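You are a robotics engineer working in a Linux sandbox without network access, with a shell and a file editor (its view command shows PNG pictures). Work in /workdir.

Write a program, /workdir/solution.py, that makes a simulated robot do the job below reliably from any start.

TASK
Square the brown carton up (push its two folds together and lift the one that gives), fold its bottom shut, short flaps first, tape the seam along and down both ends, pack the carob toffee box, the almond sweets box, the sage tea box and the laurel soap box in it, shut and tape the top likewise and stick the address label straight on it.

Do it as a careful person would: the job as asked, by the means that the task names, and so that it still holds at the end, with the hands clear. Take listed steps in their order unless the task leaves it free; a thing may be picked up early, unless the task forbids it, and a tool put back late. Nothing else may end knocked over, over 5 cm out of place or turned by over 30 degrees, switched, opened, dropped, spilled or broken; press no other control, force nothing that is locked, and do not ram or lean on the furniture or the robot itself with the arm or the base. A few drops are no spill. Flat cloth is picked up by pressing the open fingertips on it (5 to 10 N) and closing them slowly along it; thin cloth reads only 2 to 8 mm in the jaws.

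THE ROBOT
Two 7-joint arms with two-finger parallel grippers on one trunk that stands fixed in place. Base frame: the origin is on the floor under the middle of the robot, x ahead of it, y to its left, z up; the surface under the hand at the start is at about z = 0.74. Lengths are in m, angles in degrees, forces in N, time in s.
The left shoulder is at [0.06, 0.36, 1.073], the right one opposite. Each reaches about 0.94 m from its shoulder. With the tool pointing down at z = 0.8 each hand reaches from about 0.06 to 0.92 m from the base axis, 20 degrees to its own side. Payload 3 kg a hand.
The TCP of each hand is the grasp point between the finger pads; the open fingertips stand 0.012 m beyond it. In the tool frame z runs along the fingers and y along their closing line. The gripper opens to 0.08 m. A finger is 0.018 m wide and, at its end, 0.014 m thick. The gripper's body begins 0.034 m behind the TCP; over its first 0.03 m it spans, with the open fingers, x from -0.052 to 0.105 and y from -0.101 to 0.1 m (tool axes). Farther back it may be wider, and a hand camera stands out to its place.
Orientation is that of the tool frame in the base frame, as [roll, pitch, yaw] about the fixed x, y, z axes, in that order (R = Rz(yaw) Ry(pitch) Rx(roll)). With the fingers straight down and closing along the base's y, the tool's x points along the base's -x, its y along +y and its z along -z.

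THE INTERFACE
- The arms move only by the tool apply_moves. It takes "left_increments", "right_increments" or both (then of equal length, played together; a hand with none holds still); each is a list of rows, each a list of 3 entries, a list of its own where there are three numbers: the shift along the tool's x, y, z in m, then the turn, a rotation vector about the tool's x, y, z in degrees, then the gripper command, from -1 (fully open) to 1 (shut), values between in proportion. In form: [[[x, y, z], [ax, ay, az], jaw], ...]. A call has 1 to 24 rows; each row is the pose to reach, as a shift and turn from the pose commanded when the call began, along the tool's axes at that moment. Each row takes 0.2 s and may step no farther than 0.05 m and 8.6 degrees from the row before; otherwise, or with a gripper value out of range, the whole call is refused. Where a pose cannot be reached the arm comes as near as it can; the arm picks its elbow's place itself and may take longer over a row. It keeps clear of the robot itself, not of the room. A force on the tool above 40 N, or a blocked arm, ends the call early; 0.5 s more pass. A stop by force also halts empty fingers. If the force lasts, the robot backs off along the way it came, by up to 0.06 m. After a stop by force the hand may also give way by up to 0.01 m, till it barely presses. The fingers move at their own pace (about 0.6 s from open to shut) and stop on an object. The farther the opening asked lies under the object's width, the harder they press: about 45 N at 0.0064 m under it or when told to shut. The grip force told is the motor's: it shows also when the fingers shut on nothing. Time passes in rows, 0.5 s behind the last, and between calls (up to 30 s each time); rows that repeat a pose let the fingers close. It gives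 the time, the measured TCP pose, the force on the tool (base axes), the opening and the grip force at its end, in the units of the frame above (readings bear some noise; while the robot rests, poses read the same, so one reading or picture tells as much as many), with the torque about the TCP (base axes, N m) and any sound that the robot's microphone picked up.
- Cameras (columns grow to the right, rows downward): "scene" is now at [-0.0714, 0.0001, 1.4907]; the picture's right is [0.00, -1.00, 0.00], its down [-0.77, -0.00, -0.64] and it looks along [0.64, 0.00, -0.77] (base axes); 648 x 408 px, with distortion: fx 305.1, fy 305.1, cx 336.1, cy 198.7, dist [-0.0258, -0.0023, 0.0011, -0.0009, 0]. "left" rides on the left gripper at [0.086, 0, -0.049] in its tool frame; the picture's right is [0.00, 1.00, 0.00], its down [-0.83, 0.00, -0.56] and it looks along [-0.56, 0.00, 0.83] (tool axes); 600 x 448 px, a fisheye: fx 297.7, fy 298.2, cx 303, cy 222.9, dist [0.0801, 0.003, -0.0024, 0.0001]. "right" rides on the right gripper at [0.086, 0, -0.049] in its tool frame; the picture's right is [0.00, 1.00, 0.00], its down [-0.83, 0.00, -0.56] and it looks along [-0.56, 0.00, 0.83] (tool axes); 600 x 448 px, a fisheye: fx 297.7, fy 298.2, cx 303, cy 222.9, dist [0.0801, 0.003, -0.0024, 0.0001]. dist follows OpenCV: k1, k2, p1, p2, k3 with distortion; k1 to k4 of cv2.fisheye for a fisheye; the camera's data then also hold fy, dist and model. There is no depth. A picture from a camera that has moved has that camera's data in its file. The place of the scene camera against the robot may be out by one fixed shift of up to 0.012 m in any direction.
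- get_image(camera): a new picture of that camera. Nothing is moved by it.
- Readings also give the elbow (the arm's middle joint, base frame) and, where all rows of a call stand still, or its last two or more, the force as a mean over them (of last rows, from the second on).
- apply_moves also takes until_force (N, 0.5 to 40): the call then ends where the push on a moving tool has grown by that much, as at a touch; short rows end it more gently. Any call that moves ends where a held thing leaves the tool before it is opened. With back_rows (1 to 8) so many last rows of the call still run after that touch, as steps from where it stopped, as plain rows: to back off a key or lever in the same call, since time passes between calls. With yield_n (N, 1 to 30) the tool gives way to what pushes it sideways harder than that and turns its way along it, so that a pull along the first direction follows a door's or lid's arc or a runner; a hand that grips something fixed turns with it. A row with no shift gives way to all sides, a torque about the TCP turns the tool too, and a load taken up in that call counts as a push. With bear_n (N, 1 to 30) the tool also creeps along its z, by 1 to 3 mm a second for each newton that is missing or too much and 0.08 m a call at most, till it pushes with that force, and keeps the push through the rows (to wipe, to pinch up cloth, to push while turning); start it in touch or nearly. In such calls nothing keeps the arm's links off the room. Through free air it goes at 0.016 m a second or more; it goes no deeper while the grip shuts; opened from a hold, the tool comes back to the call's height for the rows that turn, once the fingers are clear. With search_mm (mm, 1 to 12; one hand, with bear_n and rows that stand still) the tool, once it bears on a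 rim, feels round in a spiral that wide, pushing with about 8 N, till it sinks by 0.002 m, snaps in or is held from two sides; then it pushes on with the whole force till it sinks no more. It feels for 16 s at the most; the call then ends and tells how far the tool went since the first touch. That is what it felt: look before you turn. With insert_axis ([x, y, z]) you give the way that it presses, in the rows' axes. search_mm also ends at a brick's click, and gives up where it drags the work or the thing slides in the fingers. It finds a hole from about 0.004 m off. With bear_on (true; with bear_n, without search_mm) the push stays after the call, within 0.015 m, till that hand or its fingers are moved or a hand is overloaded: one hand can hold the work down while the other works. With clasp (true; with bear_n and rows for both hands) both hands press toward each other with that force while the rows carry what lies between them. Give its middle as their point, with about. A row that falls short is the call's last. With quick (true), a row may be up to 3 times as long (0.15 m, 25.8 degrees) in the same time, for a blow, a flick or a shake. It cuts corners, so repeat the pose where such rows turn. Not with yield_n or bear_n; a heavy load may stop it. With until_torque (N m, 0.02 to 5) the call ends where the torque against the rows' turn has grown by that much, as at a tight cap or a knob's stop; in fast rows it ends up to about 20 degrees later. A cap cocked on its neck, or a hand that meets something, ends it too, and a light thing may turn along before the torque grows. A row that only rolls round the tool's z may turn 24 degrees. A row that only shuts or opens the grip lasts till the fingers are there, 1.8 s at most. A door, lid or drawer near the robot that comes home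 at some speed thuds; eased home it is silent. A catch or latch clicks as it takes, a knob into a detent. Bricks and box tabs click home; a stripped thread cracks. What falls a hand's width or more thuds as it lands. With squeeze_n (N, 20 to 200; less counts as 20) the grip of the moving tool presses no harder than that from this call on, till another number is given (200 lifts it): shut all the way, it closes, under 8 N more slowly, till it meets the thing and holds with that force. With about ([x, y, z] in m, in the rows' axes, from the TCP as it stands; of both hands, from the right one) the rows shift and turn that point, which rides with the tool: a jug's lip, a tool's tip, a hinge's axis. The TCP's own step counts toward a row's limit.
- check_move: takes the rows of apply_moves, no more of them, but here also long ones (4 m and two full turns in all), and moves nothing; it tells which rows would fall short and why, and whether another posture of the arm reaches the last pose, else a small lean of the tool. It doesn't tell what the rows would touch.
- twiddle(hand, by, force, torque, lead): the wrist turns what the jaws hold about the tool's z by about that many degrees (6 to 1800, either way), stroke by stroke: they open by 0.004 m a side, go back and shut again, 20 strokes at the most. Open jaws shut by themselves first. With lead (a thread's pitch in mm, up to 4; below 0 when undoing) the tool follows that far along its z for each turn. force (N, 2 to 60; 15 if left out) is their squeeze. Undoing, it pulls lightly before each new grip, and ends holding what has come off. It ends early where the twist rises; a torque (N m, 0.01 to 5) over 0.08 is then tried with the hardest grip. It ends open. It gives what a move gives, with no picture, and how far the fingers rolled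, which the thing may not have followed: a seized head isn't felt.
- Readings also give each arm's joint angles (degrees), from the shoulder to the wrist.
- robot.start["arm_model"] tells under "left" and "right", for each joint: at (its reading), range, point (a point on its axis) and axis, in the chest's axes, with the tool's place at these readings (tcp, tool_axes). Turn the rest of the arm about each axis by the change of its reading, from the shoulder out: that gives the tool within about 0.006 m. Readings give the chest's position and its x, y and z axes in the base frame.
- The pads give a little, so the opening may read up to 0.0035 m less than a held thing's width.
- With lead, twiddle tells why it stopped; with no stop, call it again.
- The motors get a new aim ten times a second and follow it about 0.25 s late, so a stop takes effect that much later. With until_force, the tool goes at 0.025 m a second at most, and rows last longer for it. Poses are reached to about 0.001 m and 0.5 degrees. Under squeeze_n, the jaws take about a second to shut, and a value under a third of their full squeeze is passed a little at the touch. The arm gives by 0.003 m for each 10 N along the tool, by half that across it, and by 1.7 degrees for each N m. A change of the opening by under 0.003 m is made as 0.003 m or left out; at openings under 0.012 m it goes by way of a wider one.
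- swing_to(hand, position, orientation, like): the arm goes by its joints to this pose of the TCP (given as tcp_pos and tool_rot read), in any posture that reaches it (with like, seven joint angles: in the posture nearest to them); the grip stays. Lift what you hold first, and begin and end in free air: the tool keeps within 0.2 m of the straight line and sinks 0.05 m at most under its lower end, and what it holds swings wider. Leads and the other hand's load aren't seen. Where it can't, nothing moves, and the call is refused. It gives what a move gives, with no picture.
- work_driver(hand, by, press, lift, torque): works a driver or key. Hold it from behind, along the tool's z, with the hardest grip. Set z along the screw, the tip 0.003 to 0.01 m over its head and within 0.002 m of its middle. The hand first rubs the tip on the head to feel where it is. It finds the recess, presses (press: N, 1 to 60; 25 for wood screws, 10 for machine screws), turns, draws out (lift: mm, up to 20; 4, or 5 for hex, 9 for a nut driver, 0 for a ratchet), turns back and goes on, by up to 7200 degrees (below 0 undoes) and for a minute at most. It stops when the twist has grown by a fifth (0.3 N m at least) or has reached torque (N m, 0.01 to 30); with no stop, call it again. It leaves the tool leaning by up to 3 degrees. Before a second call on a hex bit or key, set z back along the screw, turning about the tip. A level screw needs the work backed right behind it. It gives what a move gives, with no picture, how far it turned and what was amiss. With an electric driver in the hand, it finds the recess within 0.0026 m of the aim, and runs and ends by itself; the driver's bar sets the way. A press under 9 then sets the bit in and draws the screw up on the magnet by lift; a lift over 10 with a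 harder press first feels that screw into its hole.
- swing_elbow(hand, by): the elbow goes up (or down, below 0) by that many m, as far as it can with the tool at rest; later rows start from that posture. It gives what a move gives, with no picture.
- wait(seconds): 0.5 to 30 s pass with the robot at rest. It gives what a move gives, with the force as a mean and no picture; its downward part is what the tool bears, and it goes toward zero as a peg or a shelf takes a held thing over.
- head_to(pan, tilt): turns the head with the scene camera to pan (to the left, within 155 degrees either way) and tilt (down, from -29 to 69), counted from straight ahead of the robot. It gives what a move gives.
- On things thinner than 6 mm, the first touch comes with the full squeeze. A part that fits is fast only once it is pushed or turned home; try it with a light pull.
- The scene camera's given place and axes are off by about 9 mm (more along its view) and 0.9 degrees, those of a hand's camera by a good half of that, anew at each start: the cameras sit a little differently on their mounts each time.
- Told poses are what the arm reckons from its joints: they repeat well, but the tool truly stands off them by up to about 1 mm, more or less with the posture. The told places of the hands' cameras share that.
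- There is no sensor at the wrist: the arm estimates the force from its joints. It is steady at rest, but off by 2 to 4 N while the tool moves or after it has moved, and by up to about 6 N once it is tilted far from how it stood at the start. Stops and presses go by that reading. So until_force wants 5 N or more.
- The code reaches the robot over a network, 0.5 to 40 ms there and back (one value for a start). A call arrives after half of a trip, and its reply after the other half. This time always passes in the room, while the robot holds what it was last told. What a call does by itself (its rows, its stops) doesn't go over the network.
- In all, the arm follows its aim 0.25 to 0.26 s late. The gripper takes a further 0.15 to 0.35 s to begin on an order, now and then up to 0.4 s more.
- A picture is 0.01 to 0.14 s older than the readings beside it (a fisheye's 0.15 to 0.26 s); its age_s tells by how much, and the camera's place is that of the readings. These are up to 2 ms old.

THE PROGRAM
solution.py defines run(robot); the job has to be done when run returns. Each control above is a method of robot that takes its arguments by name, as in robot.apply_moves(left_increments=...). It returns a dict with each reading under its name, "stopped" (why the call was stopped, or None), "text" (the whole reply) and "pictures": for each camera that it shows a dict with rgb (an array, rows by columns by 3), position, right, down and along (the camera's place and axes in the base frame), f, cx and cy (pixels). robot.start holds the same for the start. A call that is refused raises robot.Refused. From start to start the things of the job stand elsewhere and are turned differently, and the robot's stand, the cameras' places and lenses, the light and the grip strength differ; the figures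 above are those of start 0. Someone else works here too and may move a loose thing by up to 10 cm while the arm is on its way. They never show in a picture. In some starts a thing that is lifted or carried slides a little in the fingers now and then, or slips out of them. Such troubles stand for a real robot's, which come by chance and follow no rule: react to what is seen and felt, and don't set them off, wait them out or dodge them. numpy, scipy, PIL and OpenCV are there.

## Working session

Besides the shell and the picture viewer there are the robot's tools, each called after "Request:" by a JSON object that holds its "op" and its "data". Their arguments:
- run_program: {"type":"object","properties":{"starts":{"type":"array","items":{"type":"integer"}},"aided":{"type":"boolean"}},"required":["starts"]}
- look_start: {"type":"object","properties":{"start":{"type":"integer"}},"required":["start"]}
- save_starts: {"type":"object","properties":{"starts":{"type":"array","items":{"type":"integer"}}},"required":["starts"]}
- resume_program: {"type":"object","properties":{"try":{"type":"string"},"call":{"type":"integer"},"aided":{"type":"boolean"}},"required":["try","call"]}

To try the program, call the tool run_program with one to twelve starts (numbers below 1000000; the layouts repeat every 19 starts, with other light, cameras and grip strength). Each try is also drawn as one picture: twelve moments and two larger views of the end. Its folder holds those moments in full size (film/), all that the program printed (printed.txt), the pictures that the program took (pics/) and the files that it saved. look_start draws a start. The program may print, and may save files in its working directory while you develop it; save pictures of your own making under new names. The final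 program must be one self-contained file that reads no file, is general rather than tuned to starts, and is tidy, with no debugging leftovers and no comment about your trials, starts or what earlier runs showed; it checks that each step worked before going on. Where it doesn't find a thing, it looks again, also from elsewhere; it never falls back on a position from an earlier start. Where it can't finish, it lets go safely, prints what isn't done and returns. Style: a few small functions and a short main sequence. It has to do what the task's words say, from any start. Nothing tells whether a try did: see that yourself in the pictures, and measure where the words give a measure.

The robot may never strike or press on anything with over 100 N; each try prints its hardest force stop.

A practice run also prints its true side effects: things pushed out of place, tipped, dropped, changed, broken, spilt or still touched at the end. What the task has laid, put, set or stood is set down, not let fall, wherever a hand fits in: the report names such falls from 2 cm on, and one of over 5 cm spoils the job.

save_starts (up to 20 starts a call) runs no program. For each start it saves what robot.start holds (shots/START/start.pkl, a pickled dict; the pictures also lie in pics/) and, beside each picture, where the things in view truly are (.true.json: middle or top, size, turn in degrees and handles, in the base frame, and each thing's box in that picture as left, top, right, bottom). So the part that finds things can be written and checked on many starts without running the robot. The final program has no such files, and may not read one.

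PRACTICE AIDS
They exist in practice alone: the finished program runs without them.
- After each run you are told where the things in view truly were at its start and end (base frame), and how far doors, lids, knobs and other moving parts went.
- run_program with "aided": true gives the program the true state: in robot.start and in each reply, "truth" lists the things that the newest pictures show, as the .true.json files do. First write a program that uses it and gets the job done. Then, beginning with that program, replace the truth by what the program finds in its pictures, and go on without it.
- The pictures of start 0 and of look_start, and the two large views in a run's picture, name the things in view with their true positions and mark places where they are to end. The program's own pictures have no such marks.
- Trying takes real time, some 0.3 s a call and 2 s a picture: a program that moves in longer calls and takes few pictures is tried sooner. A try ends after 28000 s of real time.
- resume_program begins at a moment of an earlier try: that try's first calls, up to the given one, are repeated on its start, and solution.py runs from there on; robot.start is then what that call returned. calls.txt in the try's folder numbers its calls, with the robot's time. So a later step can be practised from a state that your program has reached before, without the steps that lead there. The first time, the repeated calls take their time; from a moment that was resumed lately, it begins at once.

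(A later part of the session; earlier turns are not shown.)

View /workdir/tmp/a.jpg

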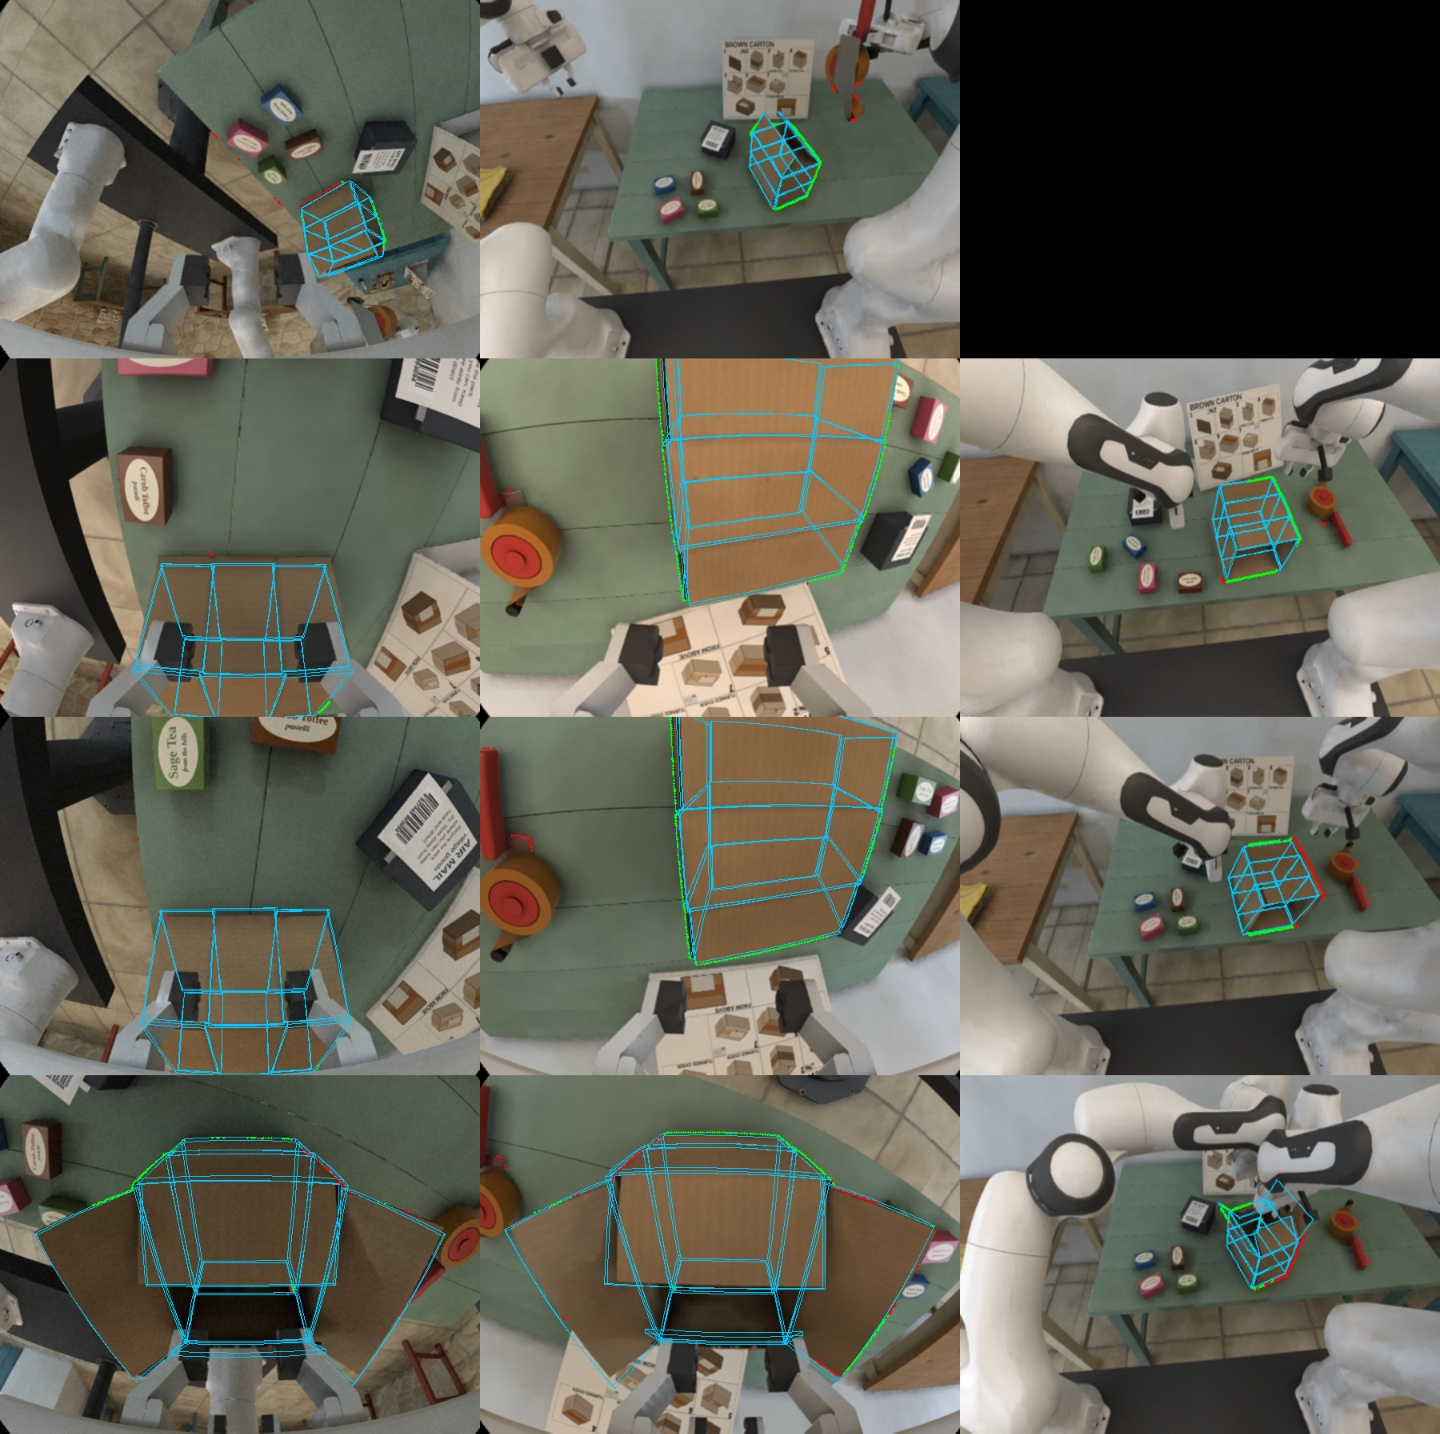

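```bash
cd /workdir && wc -l src/*.py && cat src/camera.py && cat tmp/ev2.py && cat tmp/ev.py
```

```text
  152 src/arms.py
  145 src/camera.py
   57 src/dev.py
   68 src/devrun.py
  348 src/job.py
  233 src/layout.py
  100 src/motion.py
  136 src/reach.py
  141 src/scene.py
  163 src/sight.py
  267 src/strokes.py
 1810 total


CAMERAS = (*HANDS, "scene")
HUES = [("table", 0, 0), ("grey", 0.15, 0.08), ("grey", 0.07, 0.2), ("grey", 0.2, -0.04), ("card", 0.36, -0.2), ("orange", 0.54, -0.62),
        ("red", 1.1, 0.02), ("red", 0.8, 0.03), ("carob toffee box", 0.57, -0.28), ("almond sweets box", 0.75, 0.25),
        ("laurel soap box", -0.27, 0.42), ("sage tea box", -0.1, -0.45)]


def nudge(values):
    return pose(values[:3], Rotation.from_rotvec(values[3:]).as_matrix())


class View:
    """A picture with its camera; colours are told by how they differ from the table's green."""

    def __init__(self, shot, camera, mount=np.eye(4)):
        axes = np.column_stack([shot["right"], shot["down"], shot["along"]])
        self.camera = camera
        self.told = pose(shot["position"], Rotation.from_matrix(axes).as_matrix())
        self.pose = self.told @ mount
        self.lens = np.array([[shot["f"], 0, shot["cx"]], [0, shot.get("fy", shot["f"]), shot["cy"]], [0, 0, 1]], float)
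        self.dist = np.array(shot.get("dist", [0] * 5), float)
        self.model = cv2.fisheye if shot.get("model") == "fisheye" else cv2
        self.rgb = cv2.GaussianBlur(np.asarray(shot["rgb"], np.float32), (0, 0), 0.6)
        logs = np.log(self.rgb + 8)
        hue = logs[..., ::2] - logs[..., 1:2]
        green = (hue.sum(-1) < -0.15) & (hue[..., 0] < 0.04) & (hue[..., 1] < 0.06)
        self.green = np.median(logs[green], 0) if green.any() else logs.mean((0, 1))
        self.light = (logs - self.green).min(-1)
        hue = hue - (self.green[::2] - self.green[1])
        self.kinds = np.argmin([np.hypot(hue[..., 0] - r, hue[..., 1] - b) for _, r, b in HUES], 0)
        self.card = self.outline(self.mask("card"))

    def mask(self, *names):
        return np.array([name in names for name, _, _ in HUES], np.uint8)[self.kinds]

    def pixels(self, points):
        local = (np.asarray(points, float) - self.pose[:3, 3]) @ self.pose[:3, :3]
        local[..., 2] = np.maximum(local[..., 2], 0.45 * np.linalg.norm(local[..., :2], axis=-1))
        flat = self.model.projectPoints(local.reshape(-1, 1, 3), np.zeros(3), np.zeros(3), self.lens, self.dist)[0]
        return flat.reshape(*local.shape[:-1], 2).astype(np.float32)

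    def rays(self, pixels):
        """Directions of pixels in the camera's axes."""
        flat = self.model.undistortPoints(np.asarray(pixels, float).reshape(-1, 1, 2), self.lens, self.dist).reshape(-1, 2)
        rays = np.column_stack([flat, np.ones(len(flat))])
        return rays / np.linalg.norm(rays, axis=1, keepdims=True)

    def at_height(self, rays, z):
        """Where rays meet a level plane."""
        rays, eye = rays @ self.pose[:3, :3].T, self.pose[:3, 3]
        return eye + rays * ((z - eye[2]) / np.minimum(rays[:, 2:], -0.05))

    def sample(self, image, points):
        """Values of an image at points of the base frame; 0 where they are out of view."""
        px = np.atleast_3d(self.pixels(points).T).T
        return cv2.remap(image, px, None, cv2.INTER_NEAREST).reshape(np.shape(points)[:-1])

    def outline(self, mask):
        """Rays, finer than a pixel, along which the table meets a masked thing."""
        table = cv2.medianBlur(self.mask("table"), 3)
        rows, columns = np.nonzero(table > cv2.erode(table, np.ones((3, 3))))
        soft = cv2.GaussianBlur(table.astype(np.float32), (0, 0), 2)
        normal = np.column_stack([g[rows, columns] for g in np.gradient(soft)[::-1]])
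        normal /= np.linalg.norm(normal, axis=1, keepdims=True) + 1e-9
        px = (np.column_stack([columns, rows])[:, None] + np.linspace(-5, 3, 17)[:, None] * normal[:, None]).astype(np.float32)[:30000]
        others = np.exp(self.green + [[0.36, 0, -0.2], [0.15, 0, 0.08]]) - 8
        across = np.cross(*others).astype(np.float32)
        profile = cv2.remap(self.rgb @ across / (across @ (np.exp(self.green) - 8)), px, None, cv2.INTER_LINEAR)[:, 4:]
        level = profile[:, -2:].mean(1, keepdims=True)
        good = cv2.remap(mask, px[:, :4], None, cv2.INTER_NEAREST).any(1) & (level[:, 0] > 0.4) & (profile[:, 0] < 0.3 * level[:, 0])
        share = np.clip(profile / np.maximum(level, 0.1), -0.2, 1.2).sum(1, keepdims=True)
        found = (px[:, -1] + normal[:30000] * (0.25 - 0.5 * share))[good]
        return self.rays(found[::1 + len(found) // 400]) if len(found) else np.zeros((0, 3))

    def blobs(self, mask, z):
        """Level pose, length and width of each whole patch of a mask, taken to lie at a height."""
        found = []
        for rim in cv2.findContours(mask, cv2.RETR_EXTERNAL, cv2.CHAIN_APPROX_NONE)[0]:
            if len(rim) < 20 or rim.min() < 2 or (rim.max(0) > np.array(mask.shape[::-1]) - 3).any():
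                continue
            m = cv2.moments(cv2.convexHull((self.at_height(self.rays(rim), z)[:, :2] * 1000).astype(np.float32)))
            if m["m00"] > 200:
                spreads, axes = np.linalg.eigh(np.array([[m["mu20"], m["mu11"]], [m["mu11"], m["mu02"]]]) / m["m00"])
                middle = np.array([m["m10"], m["m01"]]) / m["m00"] / 1000
                found.append((level(*middle, z, bearing(axes[:, 1])), *(0.004 * np.sqrt(np.abs(spreads[::-1])))))
        return found


def silhouette_misses(solids, eye, rays):
    """By how many pixels each ray passes outside a set of convex solids."""
    rays, misses = rays @ eye[:3, :3].T, []
    for corners in solids - eye[:3, 3]:
        flat = corners[:, :2] / np.maximum(-corners[:, 2:], 0.01)
        ring = corners[cv2.convexHull(flat.astype(np.float32), returnPoints=False)[:, 0]]
        normals = np.cross(ring, np.roll(ring, -1, 0))
        misses.append((rays @ (normals / np.linalg.norm(normals, axis=1, keepdims=True)).T).max(1))
    return 300 * np.min(misses, 0)


def fit(misses, guess, spread, scales=(12, 3, 1)):
    """Values near a guess that make most misses small."""
    values = np.array(guess, float)
    for scale in scales:
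        for _ in range(5):
            now = misses(values)
            slopes = np.column_stack([(misses(values + 0.01 * s) - now) / 0.01 for s in np.diag(spread)])
            weighted = slopes.T / (scale ** 2 + now ** 2) / 4
            values -= spread * np.linalg.solve(weighted @ slopes + np.eye(len(values)), weighted @ now + (values - guess) / spread)
    return values


ON_FLAPS, ON_END, ON_BOTTOM = 0.862, 0.844, 0.7875
BOTTOM_RIM, TOP_RIM = ON_FLAPS + HIGH / 2, ON_BOTTOM + HIGH / 2
CORNERS = np.array([[i, j, k] for i in (0, 1) for j in (0, 1) for k in (0, 1)])


def panels(T, square, upper=(0, 0, 0, 0), lower=0):
    """Corners of the carton's walls and flaps, about the middle of its tube; flaps count from the side -y on, leftward."""
    sides = np.array([0.2 * X, 0.15 * turn(Z, square) @ X])
    start, solids = -sides.sum(0) / 2, []
    for k, side in enumerate([*sides, *-sides]):
        along, half = unit(side), 0.0455 - 0.004 * (k % 2)
        out = np.array([along[1], -along[0], 0])
        solids.append(start - 0.001 * along - half * Z + CORNERS @ [side + 0.002 * along, CARD * out, 2 * half * Z])
        for up, angle in ((Z, np.radians(upper[k])), (-Z, np.radians(lower))):
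            way, face = up * np.cos(angle) - out * np.sin(angle), out * np.cos(angle) + up * np.sin(angle)
            solids.append(start + 0.002 * along + half * up + CORNERS @ [side - 0.004 * along, CARD * face, (FLAP + 0.0015) * way])
        start = start + side
    return np.array(solids) @ T[:3, :3].T + T[:3, 3]


def lying(x, y, yaw, square):
    """The carton's panels while it lies on a long wall, whose middle and heading are given."""
    middle = 0.075 * np.array([np.cos(np.radians(square)), 0, np.sin(np.radians(square))])
    return panels(level(x, y, TABLE + CARD, yaw) @ pose(middle, turn(X, 90)), square)


def standing(z, lower, x, y, yaw, square, *upper):
    """The carton's panels while its middle is at a height and its lower flaps are at an angle."""
    return panels(level(x, y, z, yaw), square, upper, lower)


def on_end(x, y, yaw):
    return panels(level(x, y, ON_END, yaw) @ pose([0, 0, 0], turn(Y, -90)), 90, (90,) * 4)
exec(open('/workdir/tmp/ev.py').read().replace("if __name__=='__main__': score(base)",""))
def sift(view,table,blocks):
    solids=np.array([placed(place,(2*CORNERS-1)*half) for place,half in blocks])
    keep=(silhouette_misses(solids,view.pose,view.card)>4)&np.array([inside(table,p)>0.02 for p in view.at_height(view.card,TABLE)],bool) if len(view.card) else []
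    view.card=view.card[keep]; return view
def prep(l):
    V=[v for v in vs(l) if not (held(l) and v.camera=='right')]
    return [sift(v,l['scene']['table'],sum(blocks(l).values(),[])) for v in V]
def f2(l): return fit_carton(prep(l),SH[l['shape']],guess(l),SPREAD[:len(l['true'])])
def show(ids,f=f2):
    rows=[]
    for i in ids:
        l=S[i]; V=prep(l); v,sh=f(l); print(i,l['true'].round(3),v.round(3),sh); im=draw(V,SH[l['shape']](*v)); rows.append(np.hstack([im,np.zeros((448,1800-im.shape[1],3),np.uint8)]))
    cv2.imwrite('tmp/a.jpg',cv2.resize(np.vstack(rows),None,fx=.8,fy=.8))
if __name__=='__main__':
    if len(sys.argv)>1: show(list(map(int,sys.argv[1:])))
    else: score(f2)
exec(open('/workdir/tmp/looks.py').read())
import multiprocessing as mp
S=[l for l in pickle.load(open('/workdir/tmp/set.pkl','rb')) if not (l['k']==9 and l['run'].startswith('067'))]
SPREAD = [0.03, 0.03, 8, 10, 15, 15, 15, 15]
def vs(l): return [View(shot(f),c,l['scene']['mounts'][c]) for f,c in zip(l['files'],CAMERAS)]
def blocks(l):
    B={n:blocks_of(n,l['scene']['places'][n]) for n in ('label','leaflet') if n in l['scene']['places']}
    for n,T in l['things'].items():
        if n in BOXES and not (l['k']>=12): B[n]=blocks_of(n,T)
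        elif n not in BOXES and T[2,3]<.775: B['tape gun']=blocks_of('tape gun',T)
    return B
def held(l): return 'red tape gun' in l['things'] and l['things']['red tape gun'][2,3]>.775
def guess(l):
    r=np.random.default_rng(l['n']); t=np.nan_to_num(l['true'],nan=88); return t+r.normal(size=len(t))*np.r_[.006,.006,2,1.5,4,4,4,4][:len(t)]
def error(l,v):
    t=l['true']; d=(v[:2]-t[:2])@turn(Z,t[2])[:2,:2]*1000; return np.r_[d,(v[2]-t[2]+90)%180-90]
def base(l): return fit_carton(vs(l),SH[l['shape']],guess(l),SPREAD[:len(l['true'])])
def score(f,show=8):
    with mp.Pool(2) as p: R=p.map(f,S,4)
    E=np.array([error(l,r[0]) for l,r in zip(S,R)]); sh=np.array([r[1] for r in R]); K=np.array([l['k'] for l in S])
    for name,m in (('flat',(K<=3)&[l['shape']=='lying' and l['true'][3]<10 for l in S]),('lying',np.array([l['shape']=='lying' and l['true'][3]>=10 for l in S])),('bottom',(K<7)&[l['shape']=='bottom' for l in S]),('tape',(K==7)|(K==14)),('top',(K>=10)&(K!=14))):
        print('%-6s n%d mean'%(name,m.sum()),E[m].mean(0).round(1),'sd',E[m].std(0).round(1),'max',np.abs(E[m]).max(0).round(1),'share',np.percentile(sh[m],[0,10,50]).round(2))
    bad=np.argsort(-np.maximum(np.hypot(*E[:,:2].T)/5,np.abs(E[:,2])/2.5))[:show]
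    print('worst',[(int(i),S[i]['run'][4:],S[i]['k'],*E[i].round().astype(int).tolist(),round(float(sh[i]),2)) for i in bad]); print('low',[(int(i),S[i]['run'][4:],S[i]['k'],round(float(sh[i]),2)) for i in np.argsort(sh)[:6]])
    return R
if __name__=='__main__': score(base)
```

```bash
cd /workdir && cat src/sight.py
```

```text
BOXES = {"carob toffee box": (0.08, 0.05, 0.032), "almond sweets box": (0.08, 0.052, 0.036),
         "sage tea box": (0.07, 0.048, 0.04), "laurel soap box": (0.075, 0.05, 0.03)}
LABEL_HEIGHT, GUN_HEIGHT = 0.815, 0.769
GRID = np.stack(np.meshgrid(np.arange(0.1, 1.2, 0.005), np.arange(-1.0, 0.8, 0.005), [TABLE], indexing="ij"), -1)[:, :, 0]


def white_patches(view, z, length, width, slack):
    """Poses of the white patches of about a size, the best match first."""
    white = (view.light > 0.2) & (view.mask("table") == 0)
    found = [(max(abs(a / length - 1), abs(b / width - 1)), T) for T, a, b in view.blobs(white.astype(np.uint8), z)]
    return [T for off, T in sorted(found, key=lambda patch: patch[0]) if off < slack]


def find_box(view, name, slack=0.16, floor=TABLE):
    """The middle of a box's top, known by the white oval on it and the colour around that."""
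    length, width, height = BOXES[name]
    ring = [[r * length * np.cos(a), r * width * np.sin(a), 0] for r in (0.48, 0.55, 0.62, 0.7) for a in np.arange(0, 6.28, 0.2)]
    for T in white_patches(view, floor + height, 0.89 * length, 0.76 * width, slack):
        votes = {other: view.sample(view.mask(other), placed(T, ring)).sum() for other in BOXES}
        if max(votes, key=votes.get) == name and votes[name] > 6:
            return T


def find_label(view, slack=0.12):
    """The middle of the label on its feeder, x toward the feeder's back."""
    for T in white_patches(view, LABEL_HEIGHT, 0.132, 0.088, slack):
        behind, before = (np.median(view.sample(view.light, placed(T, [[s * 0.068, y, 0] for y in (-0.02, 0, 0.02)]))) for s in (1, -1))
        if min(behind, before) < -0.3:
            return T if T[0, 0] > 0 else T @ level(0, 0, 0, 180)


def match_label(view, near):
    """The pose near another at which the label's rim shows best, white within and darker without."""
    def rim(out):
        return ([[x, g * (0.038 + out), 0] for x in np.linspace(-0.03, 0.05, 9) for g in (1, -1)]
                + [[0.057 + out, y, 0] for y in np.linspace(-0.03, 0.03, 9)])

    shifts = np.arange(-0.021, 0.022, 0.003)
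    tries = [near @ level(x, y, 0, yaw) for x in shifts for y in shifts for yaw in range(-24, 25, 2)]
    inner, outer = (view.sample(view.light, np.array([placed(T, rim(out)) for T in tries])) for out in (-0.002, 0.002))
    shown = np.clip((inner - outer) / 0.3, 0, 1).mean(1)
    best = [T for T, share in zip(tries, shown) if share > max(0.6, shown.max() - 0.03)]
    return reduce(lambda mean, k: blend(mean, best[k], 1 / (k + 1)), range(len(best)), near) if best else None


def find_label_grip(view, tool, grip):
    """The turn and shift of the hand with which the label in it hangs true; it may have slid."""
    usual = tool @ np.linalg.inv(grip)
    hanging = level(*usual[:3, 3], bearing(usual[:, 2])) @ pose([0.034, 0, -0.048], turn(Y, 57))
    found = match_label(view, hanging)
    if found is not None:
        off = np.linalg.inv(hanging) @ found
        return np.linalg.inv(usual) @ hanging @ np.linalg.inv(level(0, off[1, 3], 0, bearing(off[:, 0]))) @ np.linalg.inv(hanging) @ tool


def find_gun(view):
    """The tape gun lying on its side, known by its round red hub and its red handle."""
    red = view.mask("red")
    for hub, a, b in view.blobs(red, GUN_HEIGHT + 0.026):
        if 0.058 < b <= a < 0.082:
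            points = view.at_height(view.rays(np.argwhere(cv2.erode(red, np.ones((2, 2))))[:, ::-1] - 0.5), GUN_HEIGHT + 0.005) - hub[:3, 3]
            points = points[np.abs(np.hypot(*points.T[:2]) - 0.13) < 0.06, :2]
            if len(points) > 30:
                middle = np.median(points, 0)
                yaw = bearing(-middle) - np.degrees(np.arcsin(0.026 / np.linalg.norm(middle)))
                return level(*hub[:2, 3], GUN_HEIGHT, yaw) @ pose([-0.037, -0.009, 0])


def find_grip(view, tool):
    """The hand's pose on the tape gun, which may have slid; the wider its red handle looks, the nearer it is to the hand's camera."""
    r, g, b = view.rgb.transpose(2, 0, 1)
    parts = cv2.connectedComponents(((r > 1.45 * np.maximum(g, b)) & (g < 1.3 * b + 4)).astype(np.uint8))[1]
    handle = parts == max(1, parts[200, 303])
    rows = [row for row in range(60, 260, 8) if handle[row].sum() > 30 and parts[200, 303]]
    if len(rows) > 12:
        eye = GRIP @ np.linalg.inv(tool) @ view.pose
        one, other = (view.rays([[np.flatnonzero(handle[row])[end], row] for row in rows]) @ eye[:3, :3].T for end in (0, -1))
        points = eye[:3, 3] + (one + other) * 0.011 / np.abs(other - one)[:, 1:2] - GRIP[:3, 3]
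        slope, height = np.polyfit(points[:, 0], points[:, 2], 1)
        return turned(hovering(GRIP, 0.008 - height), GRIP[:3, 3], Y, np.degrees(np.arctan(slope)))


def patches(mask, grain):
    """Outlines in the base frame of the patches of a mask over the grid, without specks up to a size in cells."""
    mask = cv2.morphologyEx(cv2.morphologyEx(mask, cv2.MORPH_CLOSE, np.ones((3, 3))), cv2.MORPH_OPEN, np.ones((grain, grain)))
    rims = cv2.findContours(mask, cv2.RETR_EXTERNAL, cv2.CHAIN_APPROX_SIMPLE)[0]
    return [GRID[rim[:, 0, 1], rim[:, 0, 0], :2].astype(np.float32) for rim in rims]


def find_table(view):
    """The outline of the table's top."""
    green = [rim for rim in patches(view.sample(view.mask("table"), GRID), 15) if cv2.contourArea(rim) > 0.02]
    return cv2.convexHull(np.vstack(green)) if green else None


def inside(table, point):
    return cv2.pointPolygonTest(table, (float(point[0]), float(point[1])), True)


def find_leaflet(view, table):
    """The middle of the leaflet's foot: the near edge of the large pale patch that stands on the table."""
    pale = view.sample(view.mask("grey") & (view.light > -0.1), GRID)
    pale[pale > 0] = [inside(table, point) > 0.04 for point in GRID[pale > 0]]
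    hulls = [cv2.convexHull(rim) for rim in patches(pale, 1)]
    hull = max(hulls, key=cv2.contourArea, default=np.zeros((1, 1, 2), np.float32))
    corners = cv2.approxPolyDP(hull, 0.012, True)[:, 0]
    ends = max(zip(corners, np.roll(corners, 1, 0)), key=lambda ends: ends[1][1] - ends[0][1])
    if ends[1][1] - ends[0][1] > 0.2:
        return level(*np.mean(ends, 0), TABLE, bearing(ends[1] - ends[0]) - 90)


def fit_carton(views, shape, guess, spread):
    """Values of a shape that match the carton's outline in the views, and the share of the outline that they explain."""
    def misses(values, edges):
        solids = shape(*values)
        return [silhouette_misses(solids, view.pose, rays) for view, rays in zip(views, edges)]

    around = [view.card[np.hypot(*(view.at_height(view.card, TABLE + 0.05)[:, :2] - guess[:2]).T) < 0.33] for view in views]
    gates = [30 / np.linalg.norm(view.pose[:3, 3] - [*guess[:2], TABLE]) for view in views]
    near = [rays[miss < gate] for rays, miss, gate in zip(around, misses(guess, around), gates)]
    values = fit(lambda values: np.concatenate(misses(values, near)), np.array(guess, float), np.array(spread, float))
    left = np.concatenate(misses(values, around))
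    return values, np.sum(np.abs(left) < 2) / max(len(left), 100)


def find_flat(views):
    """The middle of the flat carton's lowest wall, x toward the fold that gives; the slots between the flaps tell which that is."""
    card = np.max([view.sample(view.mask("card"), GRID + 0.01 * Z) for view in views], 0)
    for rim in sorted((r for r in patches(card, 13) if 0.04 < cv2.contourArea(r) < 0.12), key=lambda r: abs(cv2.contourArea(r) - 0.083)):
        middle, sides, yaw = cv2.minAreaRect(rim)
        slots = [[[0.05 + x, y, 0.012] for x in np.arange(-0.008, 0.009, 0.002)] for y in (-0.1, -0.08, -0.06, 0.06, 0.08, 0.1)]
        options = []
        for yaw in yaw + 90 * (sides[0] < sides[1]) + np.array([0, 180]):
            values, share = fit_carton(views, lambda *v: lying(*v, 2), [*placed(level(*middle, 0, yaw), -0.075 * X)[:2], yaw], [0.05, 0.05, 10])
            F = level(*values[:2], TABLE, values[2])
            options.append((sum(np.ptp(view.sample(view.light, placed(F, slots)), axis=1).sum() for view in views), share, F))
        _, share, F = max(options, key=lambda option: option[0])
        if share > 0.5:
            return F


FINDERS = {"label": find_label, "tape gun": find_gun, **{name: partial(find_box, name=name) for name in BOXES}}


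def camera_mounts(views, places):
    """How the cameras really sit on their mounts, from the white patches that they see from many sides."""
    names = ["label", *BOXES]
    seen = [(view, k, FINDERS[name](view, slack=0.09)) for view in views for k, name in enumerate(names)]
    seen = [(view, k, unit(placed(np.linalg.inv(view.pose), T[:3, 3]))) for view, k, T in seen if T is not None]

    def mounts(values):
        return dict(zip(CAMERAS, map(nudge, values[:18].reshape(3, 6))))

    def misses(values):
        mount, points = mounts(values), np.column_stack([values[18:].reshape(-1, 2), [places[name][2, 3] for name in names]])
        return 1500 * np.concatenate([unit(placed(np.linalg.inv(view.told @ mount[view.camera]), points[k])) - ray for view, k, ray in seen])

    if min(sum(view.camera == camera for view, _, _ in seen) for camera in CAMERAS) < 3:
        raise Failed("the cameras see too little to be set against each other")
    spread = np.r_[np.repeat([0.004, 0.008, 0.004, 0.008, 0.01, 0.012], 3), [0.05] * 10]
    return mounts(fit(misses, np.r_[np.zeros(18), np.ravel([places[name][:2, 3] for name in names])], spread, (30, 3, 1)))
```

```bash
cd /workdir && cat src/scene.py && cat tmp/looks.py
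```

```text
HOME = both(lambda hand: way(hand, FAST, pose([0.48, -SIDE[hand] * 0.46, 1.16], aim(-Z, -X))))
AHEAD = (-5, 52)
SPREAD = [0.03, 0.03, 8, 10, 15, 15, 15, 15]


def alike(T, other):
    """Of a level pose and the same turned half round, the one that is more like another."""
    return T if T[:3, 0] @ other[:3, 0] > 0 else T @ level(0, 0, 0, 180)


class Scene:
    """What the cameras have shown of the table and the things on it."""

    def __init__(self, arms):
        self.arms, self.places, self.homes, self.gaze = arms, {}, {}, None
        self.mounts = {camera: np.eye(4) for camera in CAMERAS}
        self.table = self.bench = self.lean = self.needed = self.carton = self.states = self.shape = self.angles = None
        self.held = self.holder = self.grip = None

    def view(self, camera, gaze=AHEAD):
        robot = self.arms.robot
        if camera == "scene" and gaze != self.gaze:
            robot.head_to(pan=gaze[0], tilt=gaze[1])
            robot.wait(seconds=0.5)
            self.gaze = gaze
        return View(robot.get_image(camera=camera)["pictures"][camera], camera, self.mounts[camera])

    def views_around(self):
        """Views of the table, each from somewhere else."""
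        yield self.view("scene")
        self.arms.ready(HOME)
        for gaze in (AHEAD, (20, 50), (-30, 50), (-5, 65)):
            yield self.view("scene", gaze)
        for hand, x, y in (("left", 0.42, 0.15), ("left", 0.62, 0.2), ("right", 0.45, -0.2), ("right", 0.45, -0.5)):
            steps = way(hand, FAST, pose([x, y, 1.1], aim(-Z, -X)))
            if self.arms.plan(steps)[0] > 0:
                self.arms.ready(steps)
                yield self.view(hand)

    def seek(self, name, finder, *views):
        for view in chain(views, self.views_around()):
            found = finder(view)
            if found is not None:
                return found
        raise Failed(f"the {name} is nowhere to be seen")

    def note(self, name, T):
        self.places[name] = alike(T, self.places.get(name, T)) if name in BOXES else T
        self.arms.blocks[name] = blocks_of(name, T)

    def find(self, name, *views):
        self.note(name, self.seek(name, FINDERS[name], *views))

    def survey(self):
        self.arms.ready(HOME)
        view = self.view("scene")
        self.table = self.seek("table", find_table, view)
        leaflet = find_leaflet(view, self.table)
        if leaflet is not None:
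            self.note("leaflet", leaflet)
        for name in FINDERS:
            self.find(name, view)
        self.expect(self.seek("carton", lambda view: find_flat([view]), view), (lying, [2]))

    def calibrate(self):
        """Each hand looks at the boxes from four sides."""
        middle, views = np.mean([self.places[name][:3, 3] for name in BOXES], 0), [self.view("scene")]
        for hand in HANDS:
            inward = bearing(self.arms.links[hand].points[1] - middle)
            for roll, height in ((45, 1.06), (-15, 0.94), (-75, 1.06), (-135, 0.94), (-45, 1.0)):
                steps = way(hand, FAST, pose([*middle[:2], height], aim(-Z, turn(Z, inward - SIDE[hand] * roll)[:, 0])))
                if self.arms.plan(steps)[0] > 0:
                    self.arms.ready(steps)
                    views.append(self.view(hand))
            self.arms.ready(HOME)
        self.mounts = camera_mounts(views, self.places)

    def expect(self, F, *states):
        """Takes note of where the carton is and of the states (shape and angles) that it may be in, the likeliest first."""
        self.carton, self.states, (self.shape, self.angles) = at_level(F, TABLE), states, states[0]
        self.arms.blocks["carton"] = [block_around(F, shape(*F[:2, 3], bearing(F[:, 0]), *angles)) for shape, angles in states]

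    def best_fit(self, views, places):
        fits = [(shape, *fit_carton(views, shape, np.r_[place, angles], SPREAD[:3 + len(angles)]), 0.04 * (k > 0))
                for place in places for k, (shape, angles) in enumerate(self.states)]
        return max(fits, key=lambda found: found[2] - found[3])[:3]

    def look(self):
        """Measures the carton with all cameras; it, or a box, may have been moved."""
        place = np.r_[self.carton[:2, 3], bearing(self.carton[:, 0])]
        for _ in range(2):
            views = [self.view(camera) for camera in CAMERAS]
            for name in set(BOXES) & set(self.arms.blocks):
                B = find_box(views[2], name)
                if B is not None and not close(B, self.places[name], 0.025, 360):
                    self.note(name, B)
            shape, values, share = self.best_fit(views, [place])
            if share < 0.6:
                rough = self.best_fit(views[2:], [place + [x, y, 0] for x in (-0.07, 0, 0.07) for y in (-0.07, 0, 0.07)])[1]
                shape, values, share = self.best_fit(views, [rough[:3]])
            if share >= 0.6:
                return self.expect(level(*values[:2], TABLE, values[2]), (shape, values[3:]))
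            self.arms.withdraw()
        raise Failed("the carton does not look as it should")

    def hold(self, name=None, hand=None, grip=None):
        """Takes note of what a hand holds and of its pose on that, or of the hands' being empty."""
        self.held, self.holder, self.grip = name, hand, grip
        self.arms.blocks.pop(name, None)
        self.arms.links["right"].load, self.arms.top_pace = (gun_balls(grip), EASY) if name == "tape gun" else (HAND_BALLS, FAST)

    def look_at_grip(self):
        if self.held == "tape gun":
            grip = find_grip(self.view("right"), self.arms.at("right"))
            check(grip is not None and close(grip, GRIP, 0.01, 10), "the tape gun has slid in the hand")
            self.hold("tape gun", "right", grip)
        elif self.held == "address label":
            grip = find_label_grip(self.view("right"), self.arms.at("left"), self.grip)
            if grip is not None:
                self.grip = grip
            elif find_label(self.view("scene")) is not None:
                self.hold()
                raise Failed("the label has stayed on its feeder")

    def approach(self, courses, touched, look):
        """Takes the hands to the start of a course and looks from there; tells which course it is."""
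        for _ in range(4):
            chosen = self.arms.ready(*courses(), touched=touched)
            look(starts(courses()[chosen]))
            if self.arms.poised(courses()[chosen], touched):
                return chosen
        raise Failed(f"the hands do not get to the {touched[0]}")

    def at_carton(self, courses):
        chosen = self.approach(courses, ["carton"], lambda hands: (self.look_at_grip(), self.look()))
        return courses()[chosen]

    def at_thing(self, name, courses):
        return self.approach(courses, [name, "carton"], lambda hands: self.find(name, *map(self.view, hands)))
exec(open('/workdir/tmp/lib.py').read())
import re
BOTTOM_UP, TOP_UP = partial(standing, ON_FLAPS, 0), partial(standing, ON_BOTTOM, 90)
SH={'lying':lying,'bottom':BOTTOM_UP,'top':TOP_UP,'end':on_end}
def looks(run):
    """each triple of pictures left,right,scene with truth and the state before"""
    d='/workdir/runs/'+run; log=pickle.load(open(d+'/log.pkl','rb')); ns=[l[0] for l in log if l[1]=='get_image']; fs=runpics(d)[-len(ns):]; pic=dict(zip(ns,fs))
    states=[pickle.load(open(f,'rb')) for f in sorted(glob.glob(d+'/state*.pkl'))]; T={}; tr={}
    for n,name,o in log:
        T={**T,**{t['name'].replace('brown carton ',''):t for t in o.get('truth',[])}}; tr[n]=T
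    out=[]
    for n in ns:
        if all(n+k in pic and pic[n+k].endswith(c+'.png') for k,c in enumerate(CAMERAS)):
            st=[s for s in states if s['call']<=n]
            if st and st[-1]['k']>=2: out.append(dict(run=run,n=n,files=[pic[n+k] for k in range(3)],truth=tr[n+2],state=st[-1],next=([s for s in states if s['call']>n] or st[-1:])[0]))
    return out
def views_of(l): return [View(shot(f),c,l['state']['scene']['mounts'][c]) for f,c in zip(l['files'],CAMERAS)]
def draw(views,solids,rays=None):
    ims=[]
    for k,v in enumerate(views):
        im=np.ascontiguousarray(v.rgb[:,:,::-1].astype(np.uint8)); r=v.card if rays is None else rays[k]
        for s in solids:
            for i in range(8):
                for b in (1,2,4):
                    if not i&b: cv2.polylines(im,[v.pixels(np.linspace(s[i],s[i|b],8)).round().astype(np.int32)],False,(255,200,0),1)
        if len(r):
            m=silhouette_misses(solids,v.pose,r)
            for p,x in zip(v.pixels(v.pose[:3,3]+r@v.pose[:3,:3].T),m): cv2.circle(im,tuple(p.round().astype(int)),1,(0,255,0) if abs(x)<2 else (0,0,255),-1)
        ims.append(cv2.resize(im,(600,448)))
    return np.hstack(ims)
```

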